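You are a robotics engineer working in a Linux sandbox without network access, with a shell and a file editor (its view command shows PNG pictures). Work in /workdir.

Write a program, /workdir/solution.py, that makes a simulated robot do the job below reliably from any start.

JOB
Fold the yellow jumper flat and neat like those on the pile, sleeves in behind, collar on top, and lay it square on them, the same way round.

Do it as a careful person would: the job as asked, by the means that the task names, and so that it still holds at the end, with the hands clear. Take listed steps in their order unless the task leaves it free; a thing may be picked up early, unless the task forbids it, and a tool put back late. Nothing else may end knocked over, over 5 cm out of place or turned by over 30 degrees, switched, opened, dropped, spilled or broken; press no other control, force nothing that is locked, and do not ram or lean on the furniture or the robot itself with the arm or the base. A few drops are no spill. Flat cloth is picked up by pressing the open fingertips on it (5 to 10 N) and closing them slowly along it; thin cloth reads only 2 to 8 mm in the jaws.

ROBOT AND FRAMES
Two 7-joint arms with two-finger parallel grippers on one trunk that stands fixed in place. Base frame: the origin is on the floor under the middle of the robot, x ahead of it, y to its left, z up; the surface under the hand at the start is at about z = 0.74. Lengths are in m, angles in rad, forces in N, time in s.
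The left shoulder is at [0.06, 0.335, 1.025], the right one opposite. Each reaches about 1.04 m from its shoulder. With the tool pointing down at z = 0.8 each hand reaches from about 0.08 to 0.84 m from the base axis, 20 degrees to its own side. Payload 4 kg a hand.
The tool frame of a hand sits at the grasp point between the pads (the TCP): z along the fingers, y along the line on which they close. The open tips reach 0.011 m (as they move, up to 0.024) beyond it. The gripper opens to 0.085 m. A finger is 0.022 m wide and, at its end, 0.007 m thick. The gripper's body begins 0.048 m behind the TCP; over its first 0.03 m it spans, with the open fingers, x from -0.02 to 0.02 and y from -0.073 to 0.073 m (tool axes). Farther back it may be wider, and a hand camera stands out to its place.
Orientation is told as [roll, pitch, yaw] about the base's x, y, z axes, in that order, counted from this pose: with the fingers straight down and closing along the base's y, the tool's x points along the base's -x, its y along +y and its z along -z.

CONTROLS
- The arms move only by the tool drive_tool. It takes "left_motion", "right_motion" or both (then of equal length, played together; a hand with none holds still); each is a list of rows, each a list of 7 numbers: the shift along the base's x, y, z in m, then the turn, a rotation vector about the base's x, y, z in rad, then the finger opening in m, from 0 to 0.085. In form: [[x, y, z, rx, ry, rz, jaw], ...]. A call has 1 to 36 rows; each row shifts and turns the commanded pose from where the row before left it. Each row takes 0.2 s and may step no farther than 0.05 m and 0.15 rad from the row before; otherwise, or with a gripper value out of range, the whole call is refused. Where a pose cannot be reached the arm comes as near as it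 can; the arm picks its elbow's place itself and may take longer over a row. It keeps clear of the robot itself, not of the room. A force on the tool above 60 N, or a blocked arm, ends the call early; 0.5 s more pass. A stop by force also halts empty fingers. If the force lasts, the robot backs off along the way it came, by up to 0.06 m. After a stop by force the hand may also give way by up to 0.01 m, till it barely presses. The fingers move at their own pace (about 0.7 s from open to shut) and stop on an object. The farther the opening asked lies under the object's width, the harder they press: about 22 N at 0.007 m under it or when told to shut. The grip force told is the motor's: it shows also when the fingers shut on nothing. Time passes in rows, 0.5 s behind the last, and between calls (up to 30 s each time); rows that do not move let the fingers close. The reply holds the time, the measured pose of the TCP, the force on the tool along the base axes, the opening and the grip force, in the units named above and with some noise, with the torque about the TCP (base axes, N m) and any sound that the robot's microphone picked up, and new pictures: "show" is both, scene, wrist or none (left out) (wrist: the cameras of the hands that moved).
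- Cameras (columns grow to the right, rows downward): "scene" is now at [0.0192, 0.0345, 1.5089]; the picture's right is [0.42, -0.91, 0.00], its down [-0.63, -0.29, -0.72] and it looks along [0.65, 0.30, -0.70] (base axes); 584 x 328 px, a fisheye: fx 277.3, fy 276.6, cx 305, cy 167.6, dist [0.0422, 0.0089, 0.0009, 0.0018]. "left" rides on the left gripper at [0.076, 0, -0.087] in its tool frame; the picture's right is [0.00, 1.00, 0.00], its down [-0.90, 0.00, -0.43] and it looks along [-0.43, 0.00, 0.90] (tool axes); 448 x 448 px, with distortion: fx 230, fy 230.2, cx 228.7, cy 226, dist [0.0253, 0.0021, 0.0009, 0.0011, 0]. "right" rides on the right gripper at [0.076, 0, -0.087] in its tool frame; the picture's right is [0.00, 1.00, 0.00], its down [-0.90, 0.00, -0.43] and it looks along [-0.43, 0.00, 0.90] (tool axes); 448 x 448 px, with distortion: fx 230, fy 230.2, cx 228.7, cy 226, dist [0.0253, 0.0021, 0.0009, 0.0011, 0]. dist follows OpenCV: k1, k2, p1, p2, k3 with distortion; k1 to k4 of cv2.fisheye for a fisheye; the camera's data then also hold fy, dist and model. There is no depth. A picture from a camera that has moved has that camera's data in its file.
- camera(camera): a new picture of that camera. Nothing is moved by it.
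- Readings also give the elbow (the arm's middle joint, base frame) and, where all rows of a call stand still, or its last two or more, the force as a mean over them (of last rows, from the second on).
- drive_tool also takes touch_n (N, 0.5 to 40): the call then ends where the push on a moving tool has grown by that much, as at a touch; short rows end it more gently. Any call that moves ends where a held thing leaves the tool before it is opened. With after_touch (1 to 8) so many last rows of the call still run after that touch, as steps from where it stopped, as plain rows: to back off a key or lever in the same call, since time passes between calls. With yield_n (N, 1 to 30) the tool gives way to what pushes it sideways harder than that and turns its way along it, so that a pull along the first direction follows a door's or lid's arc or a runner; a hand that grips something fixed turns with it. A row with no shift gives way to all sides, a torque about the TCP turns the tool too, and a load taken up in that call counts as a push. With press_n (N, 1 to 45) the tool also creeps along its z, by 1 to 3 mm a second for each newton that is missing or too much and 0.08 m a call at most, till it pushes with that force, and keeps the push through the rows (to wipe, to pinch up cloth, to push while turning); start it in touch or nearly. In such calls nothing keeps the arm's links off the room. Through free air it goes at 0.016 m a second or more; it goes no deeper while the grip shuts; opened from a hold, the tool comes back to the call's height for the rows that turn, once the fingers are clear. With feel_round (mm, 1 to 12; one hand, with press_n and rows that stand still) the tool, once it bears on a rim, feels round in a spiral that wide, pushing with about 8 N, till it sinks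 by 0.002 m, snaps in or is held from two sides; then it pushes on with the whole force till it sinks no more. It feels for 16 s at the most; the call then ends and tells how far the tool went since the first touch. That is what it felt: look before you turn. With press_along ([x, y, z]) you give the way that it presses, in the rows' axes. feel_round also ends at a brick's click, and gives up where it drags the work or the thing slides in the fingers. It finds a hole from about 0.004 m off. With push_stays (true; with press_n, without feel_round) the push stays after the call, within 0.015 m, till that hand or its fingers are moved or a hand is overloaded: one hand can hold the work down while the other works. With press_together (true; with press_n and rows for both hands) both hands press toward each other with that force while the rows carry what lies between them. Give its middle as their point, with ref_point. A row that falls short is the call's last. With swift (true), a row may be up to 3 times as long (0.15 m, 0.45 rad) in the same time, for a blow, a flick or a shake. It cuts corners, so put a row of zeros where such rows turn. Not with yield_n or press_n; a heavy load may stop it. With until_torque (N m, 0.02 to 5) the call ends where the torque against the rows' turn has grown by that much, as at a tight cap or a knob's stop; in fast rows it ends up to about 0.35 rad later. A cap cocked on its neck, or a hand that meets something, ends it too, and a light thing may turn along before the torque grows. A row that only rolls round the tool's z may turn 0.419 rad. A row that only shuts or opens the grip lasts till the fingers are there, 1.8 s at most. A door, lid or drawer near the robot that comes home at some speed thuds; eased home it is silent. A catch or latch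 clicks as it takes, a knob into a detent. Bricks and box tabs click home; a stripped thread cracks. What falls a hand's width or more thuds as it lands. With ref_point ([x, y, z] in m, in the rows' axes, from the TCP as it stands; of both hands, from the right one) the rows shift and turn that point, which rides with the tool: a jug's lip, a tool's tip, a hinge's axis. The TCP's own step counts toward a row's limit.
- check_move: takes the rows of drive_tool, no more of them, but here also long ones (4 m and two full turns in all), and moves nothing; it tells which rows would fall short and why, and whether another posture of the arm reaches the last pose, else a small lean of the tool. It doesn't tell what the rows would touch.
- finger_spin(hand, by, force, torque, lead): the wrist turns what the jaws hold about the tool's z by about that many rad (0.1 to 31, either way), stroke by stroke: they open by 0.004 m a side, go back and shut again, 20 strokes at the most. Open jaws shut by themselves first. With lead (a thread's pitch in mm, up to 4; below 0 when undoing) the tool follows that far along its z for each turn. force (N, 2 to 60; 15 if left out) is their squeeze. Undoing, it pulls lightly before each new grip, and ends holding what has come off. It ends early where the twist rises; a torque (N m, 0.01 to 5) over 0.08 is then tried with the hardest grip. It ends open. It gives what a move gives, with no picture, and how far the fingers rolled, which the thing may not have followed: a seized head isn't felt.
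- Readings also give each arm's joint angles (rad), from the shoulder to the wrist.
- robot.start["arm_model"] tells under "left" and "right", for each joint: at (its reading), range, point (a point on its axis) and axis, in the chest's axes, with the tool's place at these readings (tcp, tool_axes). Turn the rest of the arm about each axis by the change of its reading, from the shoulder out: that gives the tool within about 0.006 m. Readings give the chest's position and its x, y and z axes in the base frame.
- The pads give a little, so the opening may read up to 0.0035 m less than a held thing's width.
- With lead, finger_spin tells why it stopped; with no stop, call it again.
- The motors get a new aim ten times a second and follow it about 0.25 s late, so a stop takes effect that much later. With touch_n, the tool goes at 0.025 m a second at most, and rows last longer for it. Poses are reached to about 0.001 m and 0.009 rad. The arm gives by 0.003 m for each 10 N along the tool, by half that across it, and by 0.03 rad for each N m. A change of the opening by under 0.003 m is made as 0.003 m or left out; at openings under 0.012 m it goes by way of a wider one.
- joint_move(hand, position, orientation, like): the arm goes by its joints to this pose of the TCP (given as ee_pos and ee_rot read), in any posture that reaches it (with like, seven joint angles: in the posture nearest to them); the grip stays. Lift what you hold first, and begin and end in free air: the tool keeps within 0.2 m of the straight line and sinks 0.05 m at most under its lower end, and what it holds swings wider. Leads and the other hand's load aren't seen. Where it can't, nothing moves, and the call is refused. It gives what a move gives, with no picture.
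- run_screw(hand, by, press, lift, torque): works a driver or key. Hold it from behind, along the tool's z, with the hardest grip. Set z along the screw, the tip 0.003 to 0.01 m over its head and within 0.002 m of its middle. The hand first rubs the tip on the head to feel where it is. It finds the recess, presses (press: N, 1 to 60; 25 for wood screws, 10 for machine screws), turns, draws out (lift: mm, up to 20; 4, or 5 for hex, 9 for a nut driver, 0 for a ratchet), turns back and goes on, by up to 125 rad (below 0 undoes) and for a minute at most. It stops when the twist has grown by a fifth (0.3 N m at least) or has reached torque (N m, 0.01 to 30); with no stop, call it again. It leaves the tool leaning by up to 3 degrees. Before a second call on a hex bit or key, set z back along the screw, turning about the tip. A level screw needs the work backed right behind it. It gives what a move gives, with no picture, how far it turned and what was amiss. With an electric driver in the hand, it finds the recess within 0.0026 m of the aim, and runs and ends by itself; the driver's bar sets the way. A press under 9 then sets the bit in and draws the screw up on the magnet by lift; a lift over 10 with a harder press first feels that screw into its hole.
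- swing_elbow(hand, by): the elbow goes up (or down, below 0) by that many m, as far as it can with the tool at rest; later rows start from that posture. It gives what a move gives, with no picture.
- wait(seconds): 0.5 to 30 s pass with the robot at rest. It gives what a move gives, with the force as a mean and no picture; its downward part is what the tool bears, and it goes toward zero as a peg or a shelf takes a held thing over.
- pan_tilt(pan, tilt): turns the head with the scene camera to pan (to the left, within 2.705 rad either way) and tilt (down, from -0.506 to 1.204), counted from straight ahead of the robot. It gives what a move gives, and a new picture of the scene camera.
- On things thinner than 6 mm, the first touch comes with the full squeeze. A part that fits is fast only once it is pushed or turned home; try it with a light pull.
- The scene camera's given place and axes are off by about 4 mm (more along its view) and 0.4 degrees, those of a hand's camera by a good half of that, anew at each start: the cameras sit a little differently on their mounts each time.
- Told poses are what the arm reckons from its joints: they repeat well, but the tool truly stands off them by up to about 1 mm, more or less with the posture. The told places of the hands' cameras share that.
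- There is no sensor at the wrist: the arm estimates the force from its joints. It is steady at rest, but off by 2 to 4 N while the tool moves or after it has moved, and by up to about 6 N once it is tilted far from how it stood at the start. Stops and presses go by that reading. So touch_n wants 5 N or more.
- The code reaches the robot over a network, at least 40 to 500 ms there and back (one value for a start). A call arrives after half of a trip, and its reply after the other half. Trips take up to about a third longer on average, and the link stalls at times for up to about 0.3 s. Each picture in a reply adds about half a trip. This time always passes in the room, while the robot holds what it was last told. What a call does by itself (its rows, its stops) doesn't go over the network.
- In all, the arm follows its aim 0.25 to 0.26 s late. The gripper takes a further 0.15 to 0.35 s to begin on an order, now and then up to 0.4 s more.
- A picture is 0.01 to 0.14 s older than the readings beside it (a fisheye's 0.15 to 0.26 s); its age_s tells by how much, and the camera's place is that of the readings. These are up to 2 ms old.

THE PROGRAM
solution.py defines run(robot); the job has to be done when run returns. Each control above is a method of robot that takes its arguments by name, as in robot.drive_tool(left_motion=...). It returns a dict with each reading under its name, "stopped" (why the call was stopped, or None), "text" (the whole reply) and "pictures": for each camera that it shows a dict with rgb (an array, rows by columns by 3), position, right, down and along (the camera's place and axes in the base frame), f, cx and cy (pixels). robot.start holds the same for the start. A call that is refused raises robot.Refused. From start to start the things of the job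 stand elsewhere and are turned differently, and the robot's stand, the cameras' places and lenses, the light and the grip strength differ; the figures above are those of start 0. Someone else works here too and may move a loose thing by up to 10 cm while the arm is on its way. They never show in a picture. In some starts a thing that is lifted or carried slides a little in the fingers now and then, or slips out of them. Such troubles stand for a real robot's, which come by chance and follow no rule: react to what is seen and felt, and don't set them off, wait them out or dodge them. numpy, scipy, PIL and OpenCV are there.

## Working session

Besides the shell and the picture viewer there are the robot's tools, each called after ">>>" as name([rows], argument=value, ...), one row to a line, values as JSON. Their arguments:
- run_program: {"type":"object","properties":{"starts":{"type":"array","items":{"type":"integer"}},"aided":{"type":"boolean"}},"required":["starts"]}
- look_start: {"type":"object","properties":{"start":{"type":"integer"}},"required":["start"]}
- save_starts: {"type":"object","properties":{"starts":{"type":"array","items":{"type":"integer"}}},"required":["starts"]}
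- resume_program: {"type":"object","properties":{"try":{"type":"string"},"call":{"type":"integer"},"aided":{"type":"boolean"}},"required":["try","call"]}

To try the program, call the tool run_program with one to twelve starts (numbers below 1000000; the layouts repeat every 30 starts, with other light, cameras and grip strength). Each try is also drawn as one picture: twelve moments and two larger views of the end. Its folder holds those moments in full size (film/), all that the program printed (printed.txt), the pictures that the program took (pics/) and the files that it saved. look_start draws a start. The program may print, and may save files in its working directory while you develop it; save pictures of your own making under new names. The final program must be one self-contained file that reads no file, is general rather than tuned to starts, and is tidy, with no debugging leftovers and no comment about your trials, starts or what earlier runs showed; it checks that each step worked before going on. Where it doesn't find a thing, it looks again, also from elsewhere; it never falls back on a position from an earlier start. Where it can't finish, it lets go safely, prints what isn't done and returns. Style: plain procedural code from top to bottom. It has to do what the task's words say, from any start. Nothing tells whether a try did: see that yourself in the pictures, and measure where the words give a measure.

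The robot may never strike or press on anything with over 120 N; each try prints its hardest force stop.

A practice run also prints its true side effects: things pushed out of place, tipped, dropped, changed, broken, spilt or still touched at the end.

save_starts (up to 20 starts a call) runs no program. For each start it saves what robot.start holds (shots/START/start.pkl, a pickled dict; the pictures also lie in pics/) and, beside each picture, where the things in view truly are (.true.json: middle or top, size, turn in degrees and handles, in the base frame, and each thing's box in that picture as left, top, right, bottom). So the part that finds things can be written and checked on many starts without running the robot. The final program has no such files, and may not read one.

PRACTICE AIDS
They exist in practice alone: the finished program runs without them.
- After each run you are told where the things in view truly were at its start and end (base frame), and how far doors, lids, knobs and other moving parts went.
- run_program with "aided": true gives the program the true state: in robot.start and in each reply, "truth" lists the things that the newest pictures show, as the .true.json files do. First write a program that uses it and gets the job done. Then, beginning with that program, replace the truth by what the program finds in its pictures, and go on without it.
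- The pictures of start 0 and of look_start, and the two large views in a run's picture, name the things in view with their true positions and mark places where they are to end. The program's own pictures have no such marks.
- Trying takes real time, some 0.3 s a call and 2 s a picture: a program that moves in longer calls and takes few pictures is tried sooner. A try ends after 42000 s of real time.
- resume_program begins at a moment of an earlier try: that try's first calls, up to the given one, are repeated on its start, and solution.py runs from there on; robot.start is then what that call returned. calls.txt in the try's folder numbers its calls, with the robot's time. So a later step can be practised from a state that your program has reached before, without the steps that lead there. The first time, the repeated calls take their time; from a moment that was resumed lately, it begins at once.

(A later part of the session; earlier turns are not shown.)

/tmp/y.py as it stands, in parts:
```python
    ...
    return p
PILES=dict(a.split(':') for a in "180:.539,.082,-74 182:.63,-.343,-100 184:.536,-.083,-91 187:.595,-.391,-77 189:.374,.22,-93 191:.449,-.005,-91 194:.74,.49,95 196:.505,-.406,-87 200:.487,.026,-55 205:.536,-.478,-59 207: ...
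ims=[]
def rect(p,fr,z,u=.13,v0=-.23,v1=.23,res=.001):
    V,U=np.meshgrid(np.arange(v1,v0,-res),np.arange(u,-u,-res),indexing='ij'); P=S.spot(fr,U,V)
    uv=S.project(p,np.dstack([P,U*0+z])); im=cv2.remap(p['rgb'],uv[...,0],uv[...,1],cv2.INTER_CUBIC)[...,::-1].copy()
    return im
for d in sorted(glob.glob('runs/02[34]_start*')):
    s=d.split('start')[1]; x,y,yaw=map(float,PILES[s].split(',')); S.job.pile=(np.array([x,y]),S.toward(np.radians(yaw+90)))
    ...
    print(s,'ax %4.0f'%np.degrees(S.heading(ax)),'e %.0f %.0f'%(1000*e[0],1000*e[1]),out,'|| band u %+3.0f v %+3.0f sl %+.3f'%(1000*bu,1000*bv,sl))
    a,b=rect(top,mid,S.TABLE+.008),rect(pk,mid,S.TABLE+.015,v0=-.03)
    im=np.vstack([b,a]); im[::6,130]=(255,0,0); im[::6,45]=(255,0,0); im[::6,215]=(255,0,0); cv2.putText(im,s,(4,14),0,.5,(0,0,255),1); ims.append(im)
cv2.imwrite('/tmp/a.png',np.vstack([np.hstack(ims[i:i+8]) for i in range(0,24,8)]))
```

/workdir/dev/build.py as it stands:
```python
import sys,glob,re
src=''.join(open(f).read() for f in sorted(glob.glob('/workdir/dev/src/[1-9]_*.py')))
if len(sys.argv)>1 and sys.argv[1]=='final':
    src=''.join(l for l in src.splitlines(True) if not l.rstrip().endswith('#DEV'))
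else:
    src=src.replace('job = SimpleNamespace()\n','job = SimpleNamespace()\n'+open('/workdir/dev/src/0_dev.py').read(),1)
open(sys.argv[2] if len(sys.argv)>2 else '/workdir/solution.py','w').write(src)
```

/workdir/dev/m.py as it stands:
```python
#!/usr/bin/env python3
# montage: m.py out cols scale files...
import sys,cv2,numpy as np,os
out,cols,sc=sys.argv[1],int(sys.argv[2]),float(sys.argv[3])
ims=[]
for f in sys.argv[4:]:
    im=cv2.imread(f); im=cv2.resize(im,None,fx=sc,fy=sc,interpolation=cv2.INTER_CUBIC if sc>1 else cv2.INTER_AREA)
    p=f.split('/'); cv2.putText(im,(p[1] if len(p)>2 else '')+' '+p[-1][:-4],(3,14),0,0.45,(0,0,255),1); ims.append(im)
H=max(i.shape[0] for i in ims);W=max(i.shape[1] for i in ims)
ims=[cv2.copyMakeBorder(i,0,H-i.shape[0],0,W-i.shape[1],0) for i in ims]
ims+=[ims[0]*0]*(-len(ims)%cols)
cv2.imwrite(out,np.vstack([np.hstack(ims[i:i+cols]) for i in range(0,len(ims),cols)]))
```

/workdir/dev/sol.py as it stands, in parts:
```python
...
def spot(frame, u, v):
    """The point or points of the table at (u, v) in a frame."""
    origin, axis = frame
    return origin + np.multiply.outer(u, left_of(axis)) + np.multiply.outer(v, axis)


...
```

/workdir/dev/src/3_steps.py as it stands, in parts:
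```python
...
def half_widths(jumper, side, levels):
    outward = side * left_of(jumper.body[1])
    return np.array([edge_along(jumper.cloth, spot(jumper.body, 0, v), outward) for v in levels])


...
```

View /tmp/a.png

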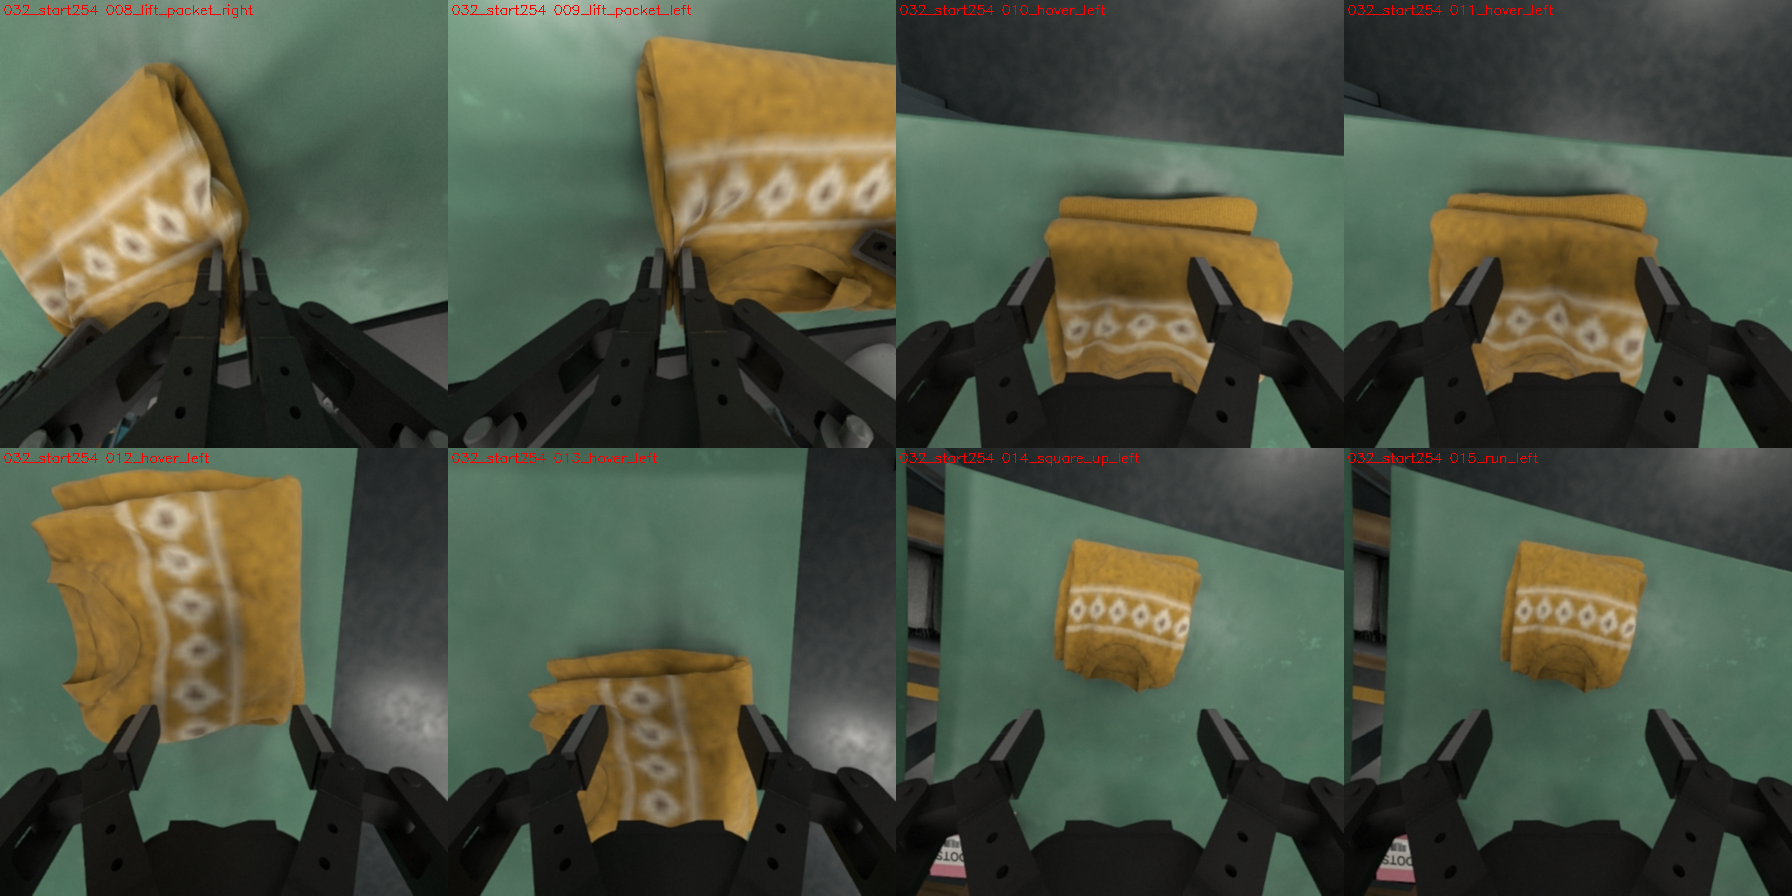

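```bash
cd /workdir/dev; python3 build.py dev /workdir/dev/sol.py; timeout 550 python3 mock.py 14 3 25 2>&1 | tail -12; python3 build.py final; cd ..; grep -c DEV solution.py; awk 'length>120' solution.py; python3 -m pyflakes solution.py 2>&1 | head; diff dev/final_024.py solution.py
```

```text
The jumper lies folded on the pile.
real 18
14 t 332 held 105 far {'fold_in_half.hover': 0.731, 'pat_down.hover': 0.736} near {'slide0': 0.13, 'pat_down.press_on pile': -0.012, 'pat_down pile': -0.012}
The jumper lies folded on the pile.
real 37
3 t 390 held 103 far {} near {'open_by_cuffs.press_on pile': -0.006, 'open_by_cuffs.close_on pile': -0.006, 'slide2': 0.23, 'slide3': 0.24, 'pat_down.press_on pile': -0.012, 'pat_down pile': -0.012}
The jumper lies folded on the pile.
real 54
25 t 327 held 102 far {} near {'slide0': 0.03, 'pat_down.press_on pile': -0.012, 'pat_down pile': -0.012}
0
python3.13: No module named pyflakes
565,566c565,566
< def find_cuff(cloth, body, side):
<     """The frame of the cuff on one side of the body, if its sleeve lies out."""
---
> def find_cuff(cloth, body, side, least=0.09):
>     """The frame of the cuff on one side of the body, if its sleeve lies out by the least length."""
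570c570
<     return end_of(cloth, cloth.points[np.argmax(gap)]) if gap.max() > 0.09 else None
---
>     return end_of(cloth, cloth.points[np.argmax(gap)]) if gap.max() > least else None
609c609,610
<     if abs(place[0]) > 0.014 or abs(place[1] + BAND_OFFSET) > 0.02 or abs(slant) > 0.17:
---
>     errors = [place[0], place[1] + BAND_OFFSET, slant, place[0] + FOLDED_HALF * slant]  # the last is the collar's
>     if (np.abs(errors) > [0.014, 0.02, 0.15, 0.018]).any():
1060c1061
<                 if all(find_cuff(cloth, shoulders, side) for side in (1, -1)):
---
>                 if all(find_cuff(cloth, shoulders, side, 0.09 if doubled else 0.18) for side in (1, -1)):
1121c1122,1123
<     point, travel = spot(jumper.body, side * u, v), -2 * max(u - fold_line(v), 0.005) * outward
---
>     excess = min(edge, CHEST_HALF) - fold_line(v)
>     point, travel = spot(jumper.body, side * u, v), -max(2 * (u - fold_line(v)), excess, 0.01) * outward
1220a1223,1227
>     # The shoulder that is taken first falls short of its goal, and one that is laid at arm's length falls beyond it.
>     beyond = {hand: np.interp(distance(hand, goals[hand]), [0.74, 0.83], [0, 0.022]) - 0.007 * (hand == first)
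>               for hand in HANDS}
>     for hand in HANDS:
>         goals[hand] += (beyond[OTHER[hand]] - beyond[hand]) / 2 * axis
1268a1276,1280
> def outstretched(hand):
>     """Whether the pile is too far for a hand to hang the packet over the edge where its fold belongs."""
>     return distance(hand, spot(job.pile, 0.065 * sides_of(job.pile)[hand], -0.075)) > 1.0
> 
> 
1276c1288,1290
<         grips[hand] = plan_grip(hand, point, outward, 0.042, False, dip)
---
>         # An outstretched hand will lie level over the pile; pinching along that way keeps the cloth untwisted.
>         swing = nearest_yaw(azimuth(hand, job.pile[0]) - heading(left_of(job.pile[1])), 0.0) * outstretched(hand)
>         grips[hand] = plan_grip(hand, point, turned(outward, np.clip(swing, -0.65, 0.65)), 0.042, False, dip)
1295,1298c1309,1310
<     # The less the hands are pitched, the farther the packet hangs out behind them.
<     for back, pitch in ((0.075, 0.7), (0.06, 0.5), (0.045, 0.2), (0.03, 0.0), (0.015, 0.0)):
<         if max(distance(hand, spot(job.pile, u, -back)) for hand, (u, v) in places.items()) < 1.02:
<             break
---
>     # From hands that are not pitched the packet stands out behind, so they need not reach as far.
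>     back, pitch, step = (-0.005, 0.0, 0.015) if any(map(outstretched, HANDS)) else (0.075, 0.7, 0.048)
1302,1303c1314,1315
<         hanging, yaw = PILE_HEIGHT + v + packet.length / 2 - 0.025 * (0.7 - pitch), yaw_of(grip.turn)
<         u -= 0.001 * np.sign(u)
---
>         hanging, yaw = PILE_HEIGHT + v + packet.length / 2, yaw_of(grip.turn)
>         u -= (0.012 if outstretched(hand) else 0.001) * np.sign(u)
1313c1325
<     carry({hand: way[2:] for hand, way in ways.items()})
---
>     carry({hand: way[2:] for hand, way in ways.items()}, step=step)
1401c1413
<     for _ in range(4):
---
>     for _ in range(5):
```

```bash
cd /workdir; cp solution.py dev/final_033.py; cp -r dev/src dev/src_033
```

```text
(no output)
```

>>> run_program(starts=[270,278,282,284,285,288,290,291,294,297,298,305])

```text
start 270: the program ran to its end; ended at 583 s after 233 calls; force stops 0; side effects: none; picture: runs/033_start270/film.png
truly, at the start (base frame, m): yellow jumper middle [0.524, 0.438, 0.764], its own corners (two of the hem, then the upper outer ends) [[0.544, 0.534, 0.745], [0.606, 0.346, 0.743], [0.545, 0.394, 0.749], [0.469, 0.437, 0.743]], the middle of its top edge [0.591, 0.458, 0.741], 20% lying open; folded yellow jumper middle [0.539, 0.082, 0.778], turned -74.0 degrees; folded yellow jumper middle [0.54, 0.104, 0.753], turned -76.0 degrees
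truly, at the end (base frame, m): yellow jumper middle [0.526, 0.081, 0.804], its own corners (two of the hem, then the upper outer ends) [[0.592, 0.074, 0.801], [0.569, 0.154, 0.808], [0.576, 0.082, 0.803], [0.562, 0.124, 0.802]], the middle of its top edge [0.619, 0.108, 0.799], 22% lying open; scarf middle [0.558, -0.4, 0.803], its own corners [[0.786, -0.507, 0.803], [0.792, -0.319, 0.803], [0.334, -0.299, 0.803], [0.328, -0.487, 0.803]], 100% lying open
While parking: a hand did not get where it was sent
The jumper lies folded on the pile.

start 278: the program ran to its end; ended at 542 s after 208 calls; force stops 0; side effects: none; picture: runs/033_start278/film.png
truly, at the start (base frame, m): yellow jumper middle [0.636, 0.342, 0.764], its own corners (two of the hem, then the upper outer ends) [[0.645, 0.44, 0.745], [0.728, 0.26, 0.743], [0.662, 0.301, 0.748], [0.581, 0.335, 0.743]], the middle of its top edge [0.7, 0.369, 0.741], 20% lying open; folded yellow jumper middle [0.576, -0.05, 0.778], turned -61.0 degrees; folded yellow jumper middle [0.575, -0.033, 0.753], turned -64.0 degrees
truly, at the end (base frame, m): yellow jumper middle [0.564, -0.058, 0.804], its own corners (two of the hem, then the upper outer ends) [[0.628, -0.084, 0.801], [0.595, -0.003, 0.802], [0.609, -0.045, 0.796], [0.569, -0.002, 0.805]], the middle of its top edge [0.655, -0.006, 0.793], 23% lying open; scarf middle [0.608, -0.5, 0.803], its own corners [[0.836, -0.607, 0.803], [0.842, -0.419, 0.803], [0.384, -0.399, 0.803], [0.378, -0.587, 0.803]], 100% lying open
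The jumper lies folded on the pile.

start 282: the program ran to its end; ended at 437 s after 174 calls; force stops 0; side effects: none; picture: runs/033_start282/film.png
truly, at the start (base frame, m): yellow jumper middle [0.492, -0.015, 0.764], its own corners (two of the hem, then the upper outer ends) [[0.543, 0.069, 0.745], [0.538, -0.129, 0.743], [0.497, -0.063, 0.749], [0.44, 0.003, 0.743]], the middle of its top edge [0.561, -0.019, 0.741], 20% lying open; folded yellow jumper middle [0.465, -0.298, 0.778], turned -84.0 degrees; folded yellow jumper middle [0.467, -0.286, 0.753], turned -86.0 degrees
truly, at the end (base frame, m): yellow jumper middle [0.446, -0.304, 0.805], its own corners (two of the hem, then the upper outer ends) [[0.504, -0.371, 0.804], [0.49, -0.259, 0.802], [0.496, -0.321, 0.795], [0.484, -0.265, 0.798]], the middle of its top edge [0.55, -0.288, 0.793], 21% lying open; folded yellow jumper middle [0.465, -0.298, 0.778], turned -84.0 degrees; folded yellow jumper middle [0.467, -0.286, 0.753], turned -86.0 degrees
The jumper lies folded on the pile.

start 284: the program ran to its end; ended at 434 s after 189 calls; force stops 0; side effects: none; picture: runs/033_start284/film.png
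truly, at the start (base frame, m): yellow jumper middle [0.644, 0.158, 0.764], its own corners (two of the hem, then the upper outer ends) [[0.644, 0.061, 0.745], [0.544, 0.231, 0.743], [0.613, 0.197, 0.749], [0.697, 0.171, 0.743]], the middle of its top edge [0.582, 0.125, 0.741], 20% lying open; folded yellow jumper middle [0.74, 0.49, 0.778], turned 95.0 degrees; folded yellow jumper middle [0.737, 0.479, 0.753], turned 93.0 degrees
truly, at the end (base frame, m): yellow jumper middle [0.746, 0.493, 0.807], its own corners (two of the hem, then the upper outer ends) [[0.711, 0.524, 0.804], [0.734, 0.465, 0.818], [0.709, 0.516, 0.802], [0.723, 0.465, 0.816]], the middle of its top edge [0.652, 0.491, 0.793], 20% lying open; sealed box of size dots middle [0.27, 0.67, 0.77], turned 95.0 degrees
The jumper lies folded on the pile.

start 285: the program ran to its end; ended at 609 s after 215 calls; force stops 0; side effects: none; picture: runs/033_start285/film.png
truly, at the start (base frame, m): yellow jumper middle [0.577, 0.363, 0.764], its own corners (two of the hem, then the upper outer ends) [[0.608, 0.456, 0.745], [0.648, 0.262, 0.743], [0.593, 0.317, 0.748], [0.523, 0.368, 0.743]], the middle of its top edge [0.646, 0.374, 0.741], 20% lying open; folded yellow jumper middle [0.571, 0.061, 0.778], turned -72.0 degrees; folded yellow jumper middle [0.572, 0.082, 0.753], turned -75.0 degrees
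truly, at the end (base frame, m): yellow jumper middle [0.553, 0.058, 0.804], its own corners (two of the hem, then the upper outer ends) [[0.607, 0.045, 0.799], [0.585, 0.11, 0.804], [0.617, 0.052, 0.796], [0.587, 0.104, 0.796]], the middle of its top edge [0.656, 0.082, 0.794], 23% lying open; scarf middle [0.558, -0.5, 0.803], its own corners [[0.786, -0.607, 0.803], [0.792, -0.419, 0.803], [0.334, -0.399, 0.803], [0.328, -0.587, 0.803]], 100% lying open
While parking: a hand did not get where it was sent
The jumper lies folded on the pile.

start 288: the program ran to its end; ended at 553 s after 197 calls; force stops 0; side effects: none; picture: runs/033_start288/film.png
truly, at the start (base frame, m): yellow jumper middle [0.533, -0.011, 0.764], its own corners (two of the hem, then the upper outer ends) [[0.536, 0.086, 0.745], [0.629, -0.088, 0.743], [0.561, -0.051, 0.749], [0.479, -0.022, 0.743]], the middle of its top edge [0.595, 0.019, 0.741], 20% lying open; folded yellow jumper middle [0.476, -0.271, 0.778], turned -87.0 degrees; folded yellow jumper middle [0.48, -0.263, 0.753], turned -90.0 degrees
truly, at the end (base frame, m): yellow jumper middle [0.462, -0.267, 0.805], its own corners (two of the hem, then the upper outer ends) [[0.514, -0.312, 0.797], [0.505, -0.231, 0.798], [0.527, -0.28, 0.796], [0.514, -0.229, 0.803]], the middle of its top edge [0.568, -0.265, 0.791], 22% lying open; folded yellow jumper middle [0.477, -0.271, 0.778], turned -87.0 degrees; folded yellow jumper middle [0.48, -0.263, 0.753], turned -90.0 degrees; scarf middle [0.508, -0.8, 0.803], its own corners [[0.737, -0.907, 0.803], [0.743, -0.719, 0.803], [0.284, -0.699, 0.803], [0.278, -0.887, 0.803]], 100% lying open
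The jumper lies folded on the pile.

start 290: the program ran to its end; ended at 545 s after 205 calls; force stops 0; side effects: none; picture: runs/033_start290/film.png
truly, at the start (base frame, m): yellow jumper middle [0.52, 0.46, 0.764], its own corners (two of the hem, then the upper outer ends) [[0.521, 0.557, 0.745], [0.619, 0.386, 0.743], [0.55, 0.42, 0.748], [0.467, 0.447, 0.743]], the middle of its top edge [0.582, 0.492, 0.741], 20% lying open; folded yellow jumper middle [0.487, 0.026, 0.778], turned -55.0 degrees; folded yellow jumper middle [0.489, 0.042, 0.753], turned -58.0 degrees
truly, at the end (base frame, m): yellow jumper middle [0.474, 0.014, 0.804], its own corners (two of the hem, then the upper outer ends) [[0.538, 0.003, 0.802], [0.49, 0.077, 0.804], [0.532, 0.047, 0.795], [0.486, 0.064, 0.801]], the middle of its top edge [0.557, 0.083, 0.793], 23% lying open; scarf middle [0.458, -0.4, 0.803], its own corners [[0.686, -0.507, 0.803], [0.692, -0.319, 0.803], [0.234, -0.299, 0.803], [0.228, -0.487, 0.803]], 100% lying open
While parking: a hand did not get where it was sent
The jumper lies folded on the pile.

start 291: the program ran to its end; ended at 488 s after 193 calls; force stops 0; side effects: none; picture: runs/033_start291/film.png
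truly, at the start (base frame, m): yellow jumper middle [0.48, 0.013, 0.764], its own corners (two of the hem, then the upper outer ends) [[0.52, 0.103, 0.745], [0.542, -0.094, 0.743], [0.492, -0.034, 0.749], [0.427, 0.023, 0.743]], the middle of its top edge [0.55, 0.019, 0.741], 20% lying open; folded yellow jumper middle [0.439, -0.401, 0.778], turned -93.0 degrees; folded yellow jumper middle [0.448, -0.393, 0.753], turned -95.0 degrees
truly, at the end (base frame, m): yellow jumper middle [0.422, -0.401, 0.805], its own corners (two of the hem, then the upper outer ends) [[0.466, -0.469, 0.807], [0.469, -0.38, 0.8], [0.492, -0.425, 0.796], [0.477, -0.364, 0.8]], the middle of its top edge [0.533, -0.398, 0.792], 22% lying open; folded yellow jumper middle [0.44, -0.4, 0.778], turned -93.0 degrees; folded yellow jumper middle [0.448, -0.393, 0.753], turned -95.0 degrees; scarf middle [0.508, -0.8, 0.803], its own corners [[0.737, -0.907, 0.803], [0.743, -0.719, 0.803], [0.284, -0.699, 0.803], [0.278, -0.887, 0.803]], 100% lying open
The jumper lies folded on the pile.

start 294: the program ran to its end; ended at 551 s after 197 calls; force stops 0; side effects: none; picture: runs/033_start294/film.png
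truly, at the start (base frame, m): yellow jumper middle [0.641, -0.032, 0.764], its own corners (two of the hem, then the upper outer ends) [[0.653, 0.065, 0.745], [0.73, -0.117, 0.743], [0.666, -0.074, 0.749], [0.586, -0.038, 0.743]], the middle of its top edge [0.706, -0.007, 0.741], 20% lying open; folded yellow jumper middle [0.662, -0.326, 0.778], turned -57.0 degrees; folded yellow jumper middle [0.662, -0.309, 0.753], turned -60.0 degrees
truly, at the end (base frame, m): yellow jumper middle [0.652, -0.334, 0.805], its own corners (two of the hem, then the upper outer ends) [[0.706, -0.342, 0.802], [0.666, -0.279, 0.804], [0.717, -0.312, 0.794], [0.666, -0.287, 0.796]], the middle of its top edge [0.737, -0.267, 0.791], 23% lying open
The jumper lies folded on the pile.

start 297: the program ran to its end; ended at 575 s after 210 calls; force stops 0; side effects: none; picture: runs/033_start297/film.png
truly, at the start (base frame, m): yellow jumper middle [0.515, 0.338, 0.764], its own corners (two of the hem, then the upper outer ends) [[0.556, 0.427, 0.745], [0.575, 0.23, 0.743], [0.527, 0.29, 0.749], [0.462, 0.349, 0.743]], the middle of its top edge [0.585, 0.342, 0.741], 20% lying open; folded yellow jumper middle [0.516, -0.029, 0.778], turned -86.0 degrees; folded yellow jumper middle [0.519, -0.019, 0.753], turned -88.0 degrees
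truly, at the end (base frame, m): yellow jumper middle [0.499, -0.035, 0.804], its own corners (two of the hem, then the upper outer ends) [[0.536, -0.093, 0.801], [0.549, 0.008, 0.8], [0.57, -0.045, 0.796], [0.547, 0.025, 0.802]], the middle of its top edge [0.605, -0.016, 0.792], 23% lying open; scarf middle [0.508, -0.5, 0.803], its own corners [[0.736, -0.607, 0.803], [0.742, -0.419, 0.803], [0.284, -0.399, 0.803], [0.278, -0.587, 0.803]], 100% lying open
The jumper lies folded on the pile.

start 298: the program ran to its end; ended at 1033 s after 372 calls; force stops 0; side effects: none; picture: runs/033_start298/film.png
truly, at the start (base frame, m): yellow jumper middle [0.544, -0.041, 0.764], its own corners (two of the hem, then the upper outer ends) [[0.562, 0.055, 0.745], [0.628, -0.131, 0.743], [0.567, -0.085, 0.749], [0.489, -0.044, 0.743]], the middle of its top edge [0.611, -0.02, 0.741], 20% lying open; folded yellow jumper middle [0.464, -0.236, 0.778], turned -95.0 degrees; folded yellow jumper middle [0.472, -0.229, 0.753], turned -97.0 degrees
truly, at the end (base frame, m): yellow jumper middle [0.446, -0.234, 0.804], its own corners (two of the hem, then the upper outer ends) [[0.472, -0.293, 0.801], [0.475, -0.164, 0.804], [0.49, -0.275, 0.797], [0.515, -0.214, 0.797]], the middle of its top edge [0.565, -0.235, 0.789], 23% lying open; folded yellow jumper middle [0.464, -0.236, 0.778], turned -95.0 degrees; folded yellow jumper middle [0.472, -0.229, 0.753], turned -97.0 degrees; scarf middle [0.508, -0.8, 0.803], its own corners [[0.736, -0.907, 0.803], [0.742, -0.719, 0.803], [0.284, -0.699, 0.803], [0.278, -0.887, 0.803]], 100% lying open
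Setback: the top of the packet lies askew
Setback: the trailing end does not show
The jumper lies folded on the pile.

start 305: the program ran to its end; ended at 479 s after 206 calls; force stops 0; side effects: none; picture: runs/033_start305/film.png
truly, at the start (base frame, m): yellow jumper middle [0.666, 0.269, 0.764], its own corners (two of the hem, then the upper outer ends) [[0.654, 0.172, 0.745], [0.577, 0.354, 0.743], [0.641, 0.311, 0.749], [0.721, 0.275, 0.743]], the middle of its top edge [0.601, 0.244, 0.741], 20% lying open; folded yellow jumper middle [0.604, 0.484, 0.778], turned 70.0 degrees; folded yellow jumper middle [0.6, 0.48, 0.753], turned 67.0 degrees
truly, at the end (base frame, m): yellow jumper middle [0.624, 0.484, 0.805], its own corners (two of the hem, then the upper outer ends) [[0.587, 0.543, 0.8], [0.58, 0.462, 0.802], [0.63, 0.546, 0.803], [0.558, 0.481, 0.796]], the middle of its top edge [0.525, 0.528, 0.796], 23% lying open; sealed box of size dots middle [0.27, 0.77, 0.77], turned 95.0 degrees; folded yellow jumper middle [0.604, 0.484, 0.778], turned 70.0 degrees; folded yellow jumper middle [0.6, 0.48, 0.753], turned 67.0 degrees
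The jumper lies folded on the pile.
```

```bash
cd /workdir; cmp solution.py dev/final_033.py && echo same; python3 dev/fin.py 033 270:.539,.082,-74 278:.576,-.05,-61 282:.465,-.298,-84 284:.74,.49,95 285:.571,.061,-72 288:.477,-.271,-87 290:.487,.026,-55 291:.44,-.4,-93 294:.662,-.326,-57 297:.516,-.029,-86 298:.464,-.236,-95 305:.604,.484,70
```

```text
same
270 u -97..97 v -87..89 size 194 x 176
278 u -94..90 v -85..97 size 185 x 182
282 u -87..84 v -94..84 size 171 x 178
284 u -97..87 v -81..87 size 184 x 167
285 u -90..94 v -94..84 size 184 x 177
288 u -84..93 v -85..94 size 177 x 180
290 u -94..87 v -88..92 size 180 x 180
291 u -86..93 v -94..94 size 179 x 187
294 u -93..92 v -83..97 size 185 x 180
297 u -93..85 v -89..89 size 178 x 177
298 u -97..90 v -89..102 size 187 x 192
305 u -96..91 v -94..85 size 187 x 179
```

View /tmp/c.png

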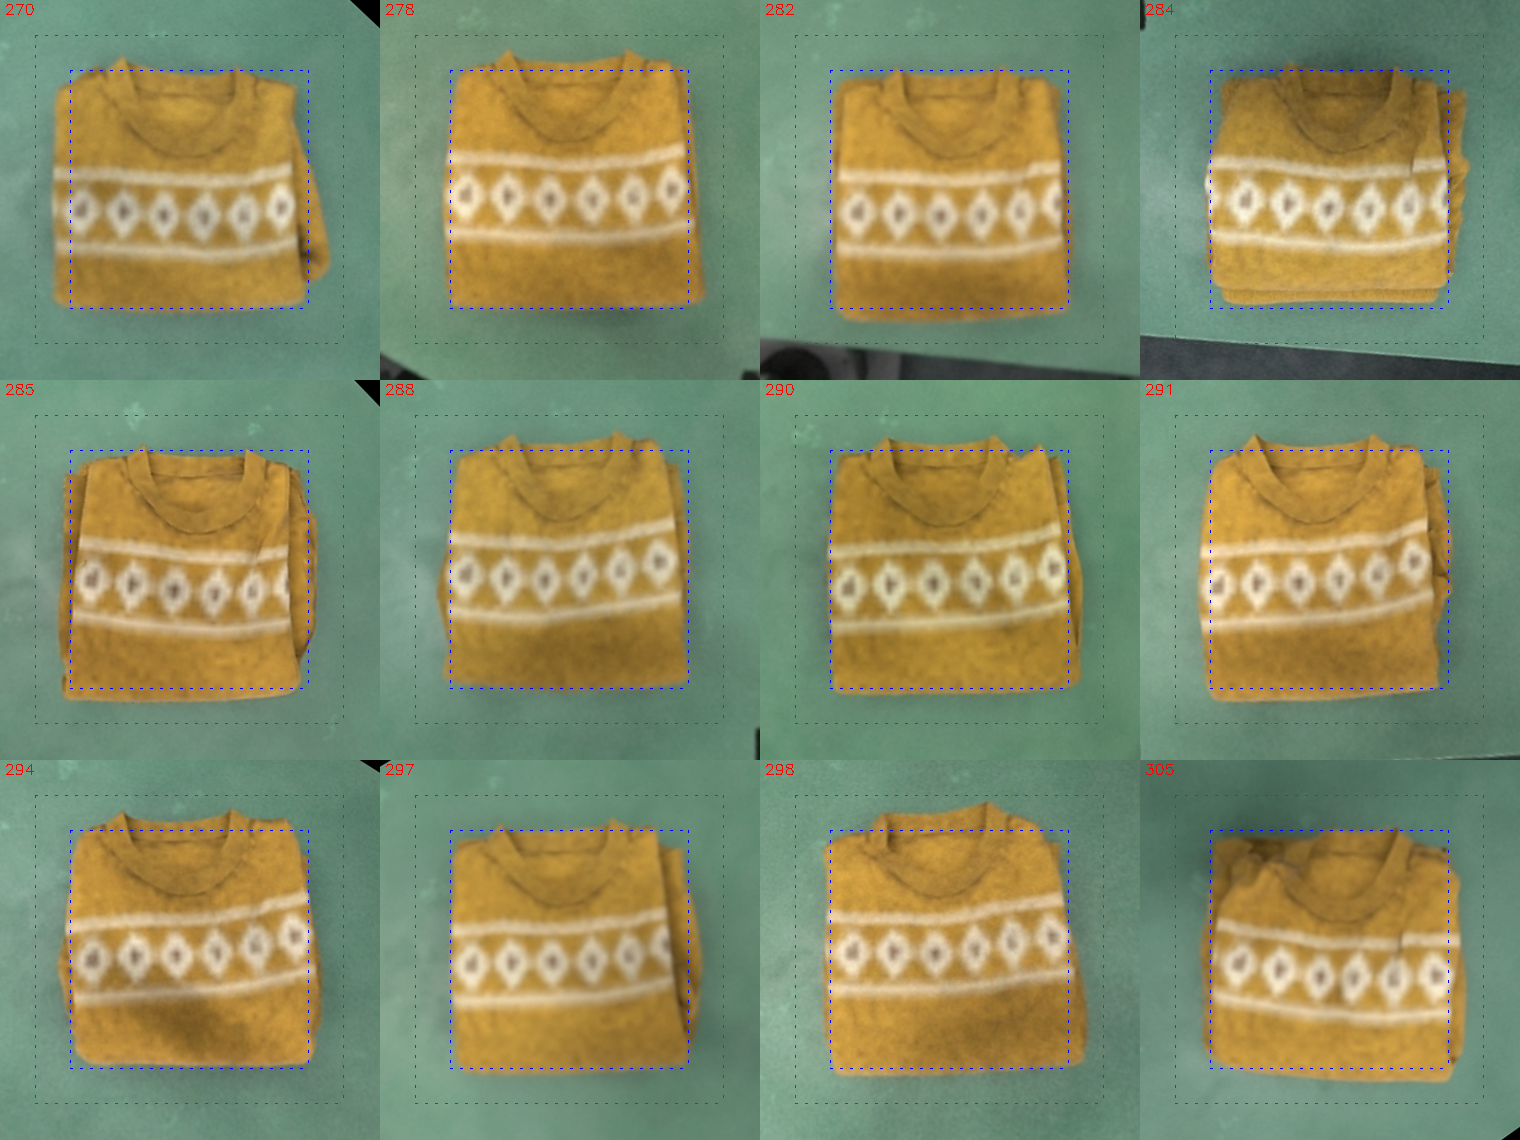

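```bash
cd /workdir; python3 dev/m.py /tmp/a.png 4 1 $(for s in 270 305 284; do ls runs/033_start$s/pics/*.png | grep -v scene | tail -16 | awk 'NR==1||NR>=10'; done | head -24); ls runs/033_start270/pics/*.png | tail -18 | xargs -n1 basename | tr '\n' ' '
```

```text
207_left.png 216_scene.png 217_scene.png 218_left.png 220_left.png 230_scene.png 231_scene.png 232_left.png 234_left.png 236_left.png 236_right.png 243_left.png 243_right.png 250_left.png 255_left.png 259_left.png 263_left.png 268_left.png 
```

View /workdir/runs/033_start298/film.png

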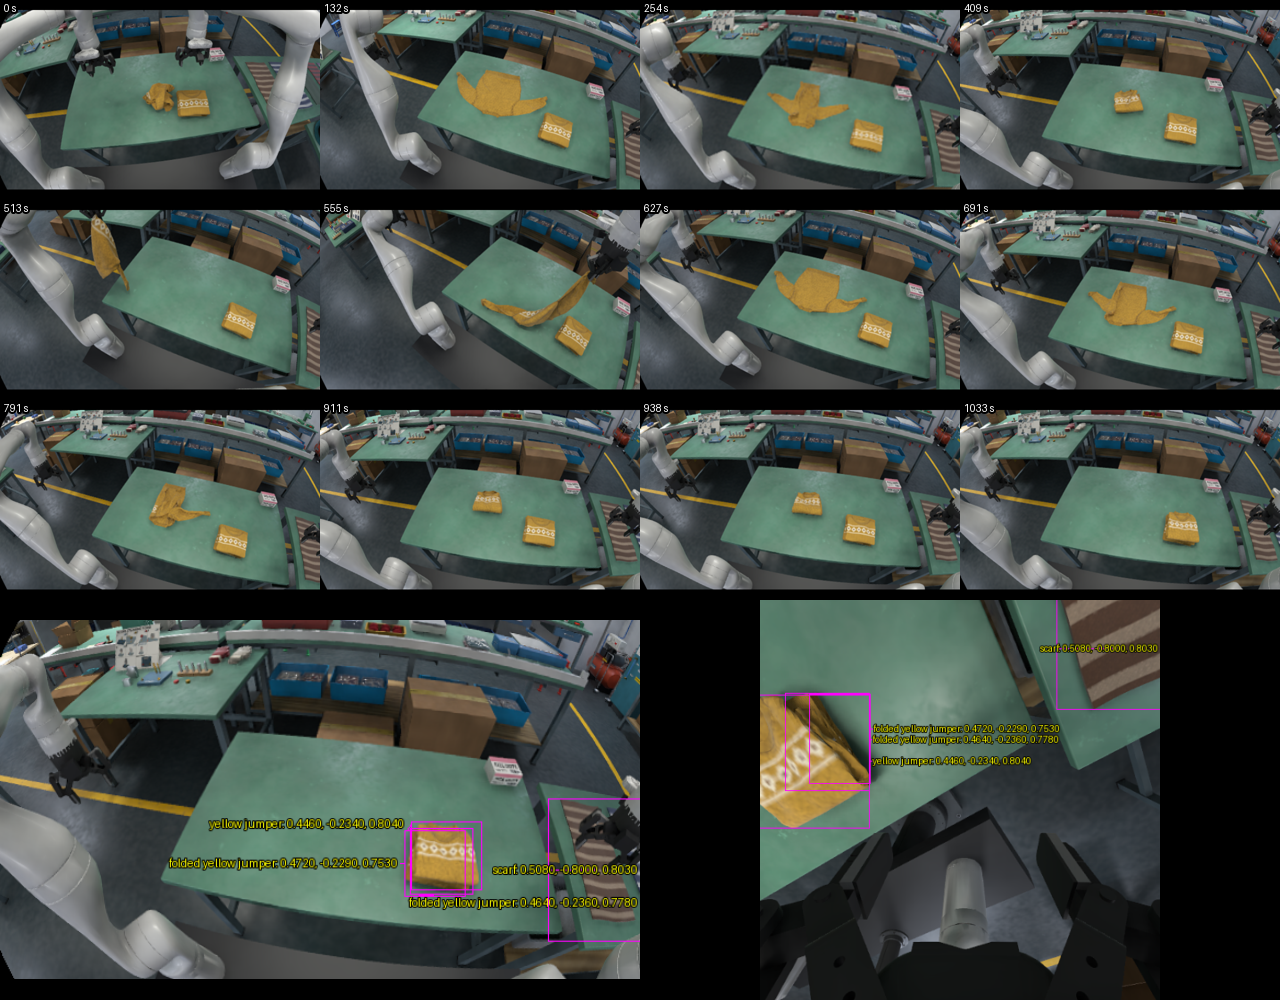

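View /tmp/a.png

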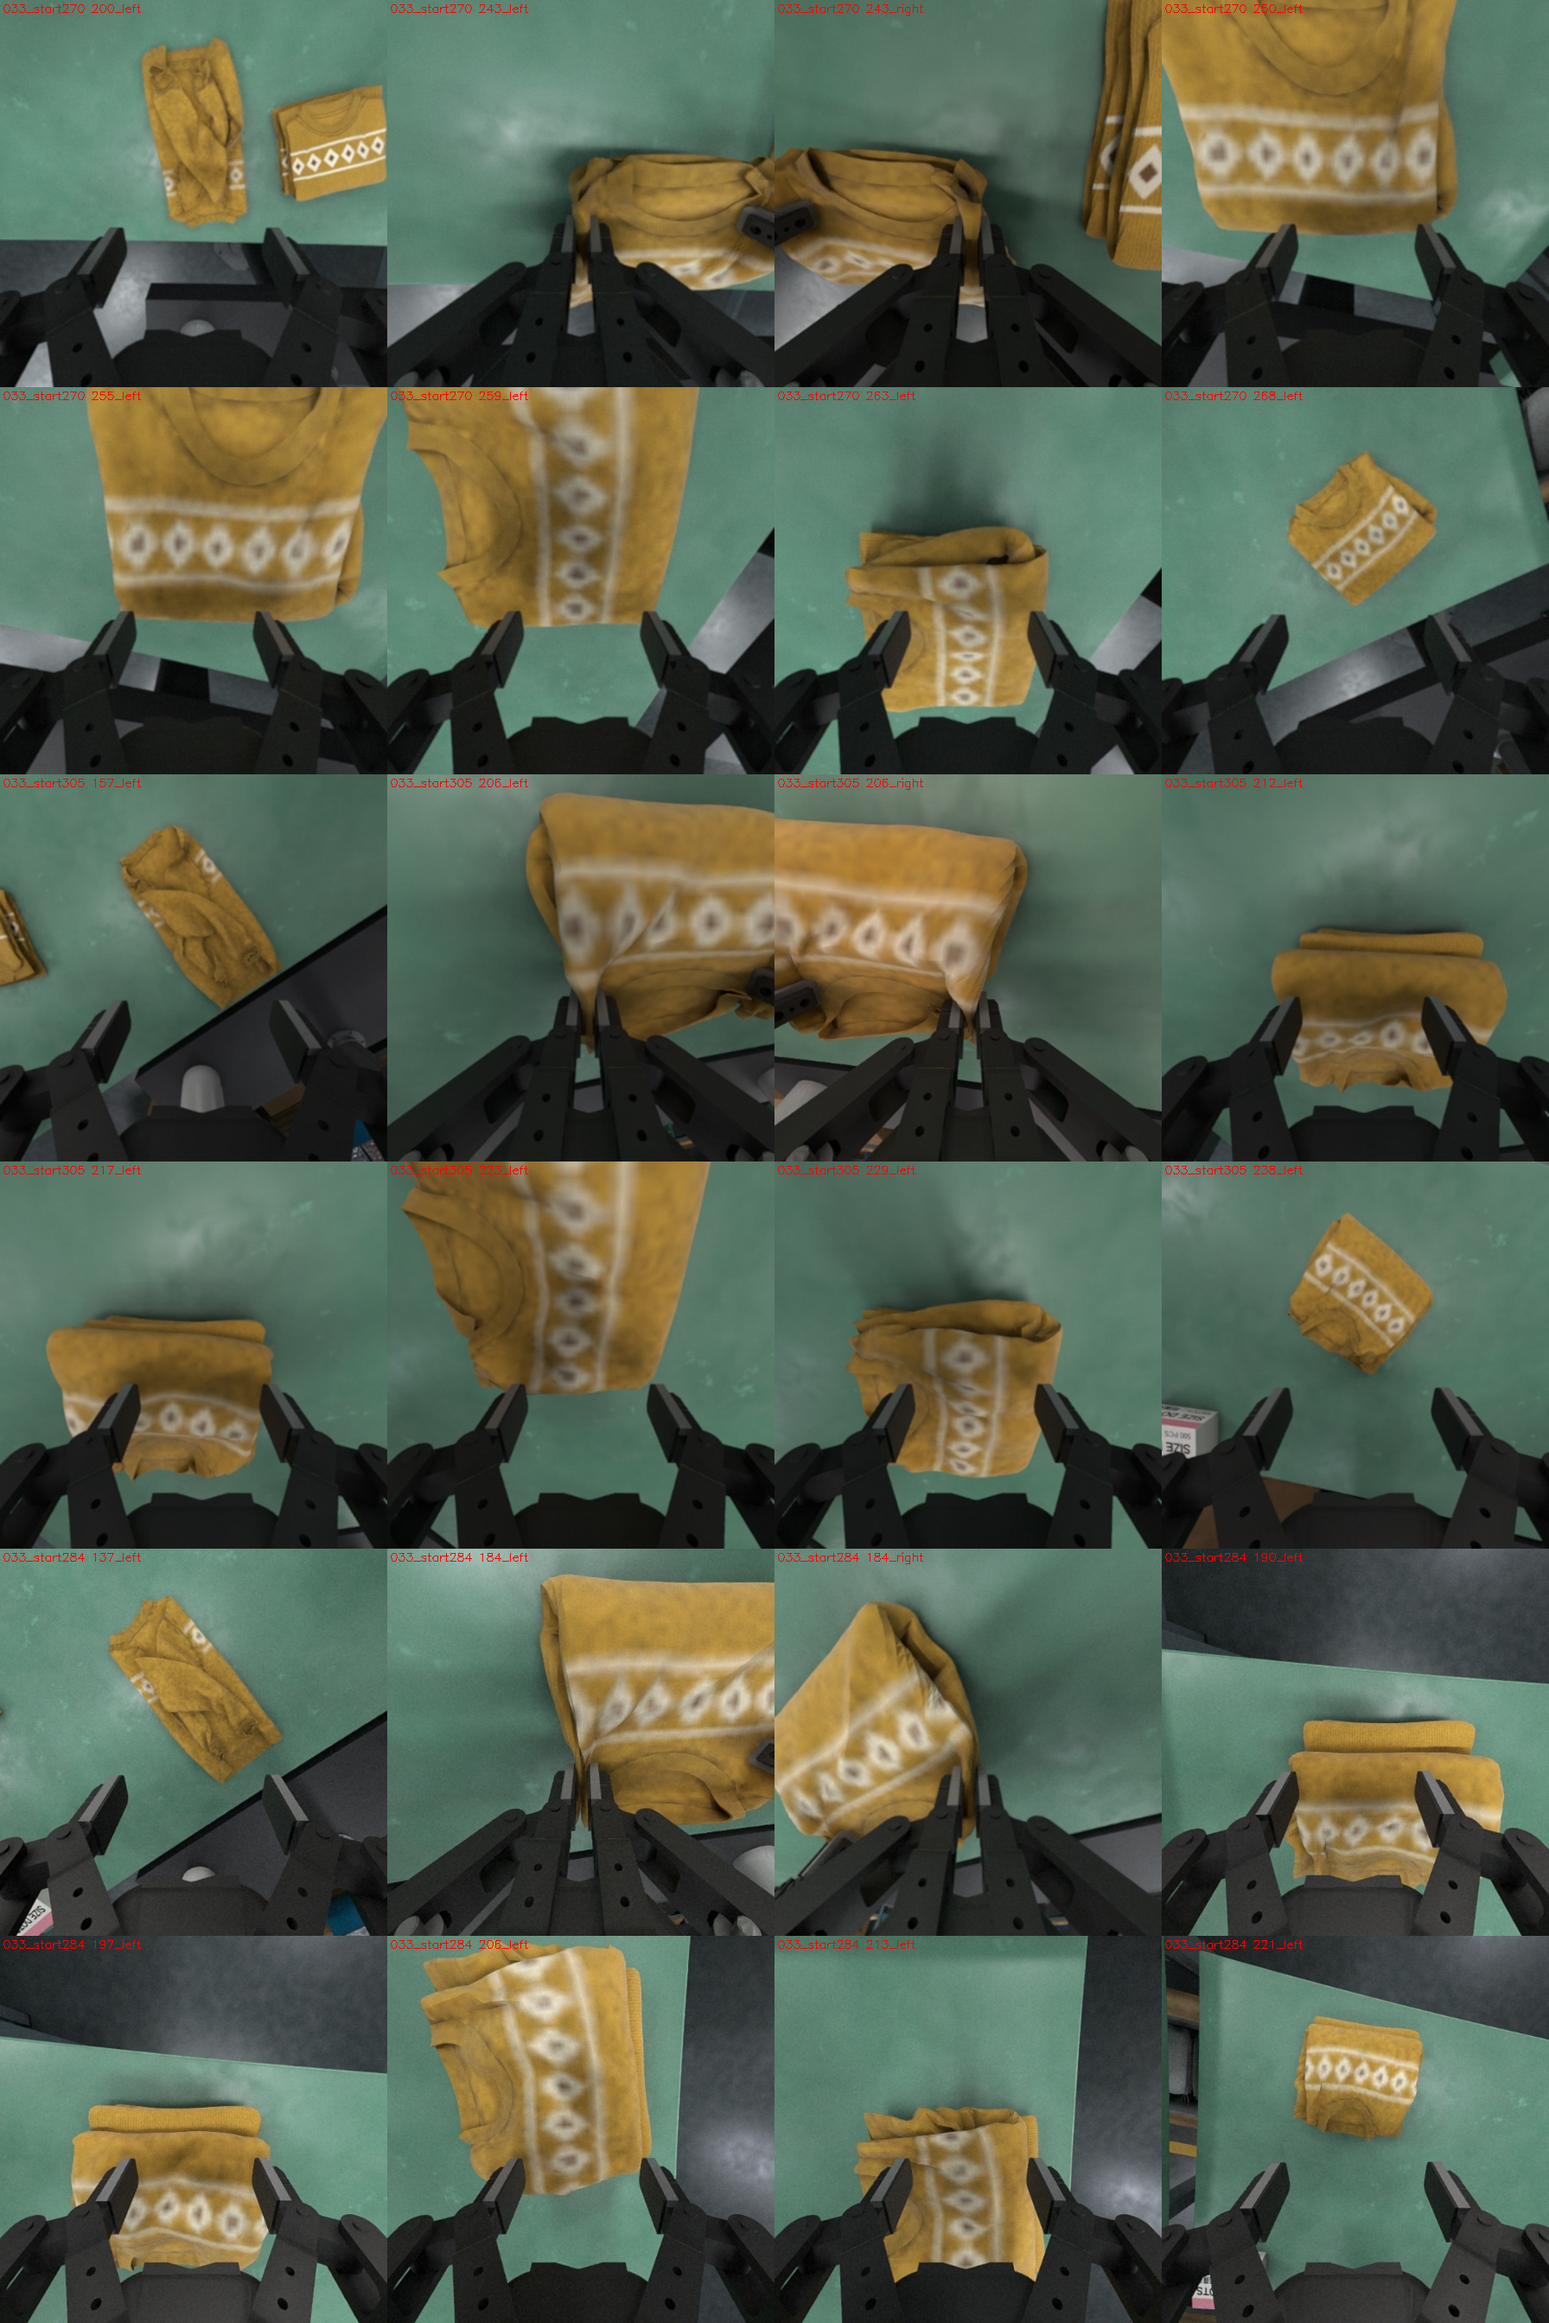

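```bash
cd /workdir; python3 - <<'EOF'
s=open('/tmp/y.py').read()
s=s.replace('254:.74,.49,95"','254:.74,.49,95 270:.539,.082,-74 278:.576,-.05,-61 282:.465,-.298,-84 284:.74,.49,95 285:.571,.061,-72 288:.477,-.271,-87 290:.487,.026,-55 291:.44,-.4,-93 294:.662,-.326,-57 297:.516,-.029,-86 298:.464,-.236,-95 305:.604,.484,70"')
s=s.replace("runs/02[34]_start*","runs/033_start*").replace("ims[i:i+8]) for i in range(0,24,8)","ims[i:i+6]) for i in range(0,12,6)")
s=s.replace("    a,b=rect(top","    j.body=(S.spot(mid,0,-t),ax); lv=np.arange(.05,.36,.03); W.append([1000*S.half_widths(j,q,lv) for q in (1,-1)])\n    a,b=rect(top").replace("ims=[]\n","ims=[]; W=[]\n",1)
s+="\nW=np.array(W); np.set_printoptions(linewidth=200); print(lv); print(W.mean(0).round()); print(W.std(0).round()); print(W[:,1].round())\n"
open('/tmp/y2.py','w').write(s)
EOF
python3 /tmp/y2.py
```

```text
270 ax   10 e 180 185  | r-1 sh  -6  -1 reach 0.69>0.91 | l+1 sh  -7  +3 reach 0.33>0.62 || band u  +4 v +59 sl -0.032
278 ax   -9 e 184 184  | r-1 sh  +0  +0 reach 0.66>0.84 | l+1 sh -10  +3 reach 0.40>0.71 || band u  +7 v +82 sl +0.021
282 ax   10 e 179 187  | r-1 sh  +0  +0 reach 0.46>0.75 | l+1 sh  -9  +3 reach 0.43>0.67 || band u  -0 v +78 sl +0.003
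284 ax  180 e 179 188  | r+1 sh  +4  -0 reach 0.66>0.39 | l-1 sh  +8  -6 reach 0.66>0.39 || band u  +6 v +81 sl +0.099
285 ax    6 e 180 187  | r-1 sh  +2  +2 reach 0.68>0.90 | l+1 sh  -2  -0 reach 0.34>0.65 || band u  +4 v +80 sl -0.017
288 ax    2 e 186 185  | r-1 sh  +0  +0 reach 0.48>0.73 | l+1 sh  -2  -2 reach 0.38>0.66 || band u  +1 v +81 sl +0.236
290 ax   -5 e 181 183  | r-1 sh  -0  -2 reach 0.66>0.84 | l+1 sh -10  -1 reach 0.33>0.64 || band u  +5 v +83 sl +0.156
291 ax    4 e 173 186  | r-1 sh  +2  +0 reach 0.48>0.74 | l+1 sh  +2  +6 reach 0.38>0.66 || band u  -1 v +93 sl +0.147
294 ax  -35 e 182 183  | r-1 sh  +0  +0 reach 0.66>0.73 | l+1 sh -12  -4 reach 0.45>0.74 || band u  +4 v +93 sl +0.228
297 ax   -2 e 178 184  | r-1 sh  -2  -2 reach 0.64>0.82 | l+1 sh  -8 -10 reach 0.31>0.62 || band u  +6 v +82 sl +0.139
298 ax    1 e 174 173  | r-1 sh  +0  +0 reach 0.50>0.74 | l+1 sh -10  -2 reach 0.39>0.67 || band u  -1 v +100 sl +0.081
305 ax  174 e 170 184  | l-1 sh  +0  +0 reach 0.67>0.39 | r+1 sh  +1 +10 reach 0.65>0.41 || band u  +1 v +82 sl +0.003
[0.05 0.08 0.11 0.14 0.17 0.2  0.23 0.26 0.29 0.32 0.35]
[[84. 84. 82. 86. 87. 87. 88. 88. 86. 85. 77.]
 [79. 81. 84. 86. 88. 89. 90. 89. 87. 83. 72.]]
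[[ 4.  3.  3.  2.  3.  3.  3.  3.  3.  4. 24.]
 [ 3.  2.  2.  2.  3.  3.  4.  4.  4.  4. 22.]]
[[83. 83. 85. 86. 86. 93. 94. 93. 89. 83.  0.]
 [80. 82. 85. 88. 91. 91. 91. 89. 88. 85. 80.]
 [78. 80. 82. 84. 85. 85. 82. 85. 84. 82. 79.]
 [83. 83. 83. 85. 88. 91. 93. 94. 92. 90. 87.]
 [81. 82. 82. 83. 83. 85. 92. 93. 92. 86. 78.]
 [74. 79. 83. 86. 90. 89. 86. 84. 81. 76. 75.]
 [80. 82. 85. 87. 89. 92. 90. 88. 85. 81. 77.]
 [80. 82. 84. 85. 84. 82. 80. 82. 83. 82. 77.]
 [78. 81. 86. 90. 92. 92. 91. 88. 83. 77. 73.]
 [72. 75. 80. 83. 87. 89. 90. 91. 89. 84. 76.]
 [77. 81. 85. 88. 90. 92. 93. 91. 88. 82. 75.]
 [82. 83. 82. 83. 86. 88. 94. 95. 93. 88. 83.]]
```

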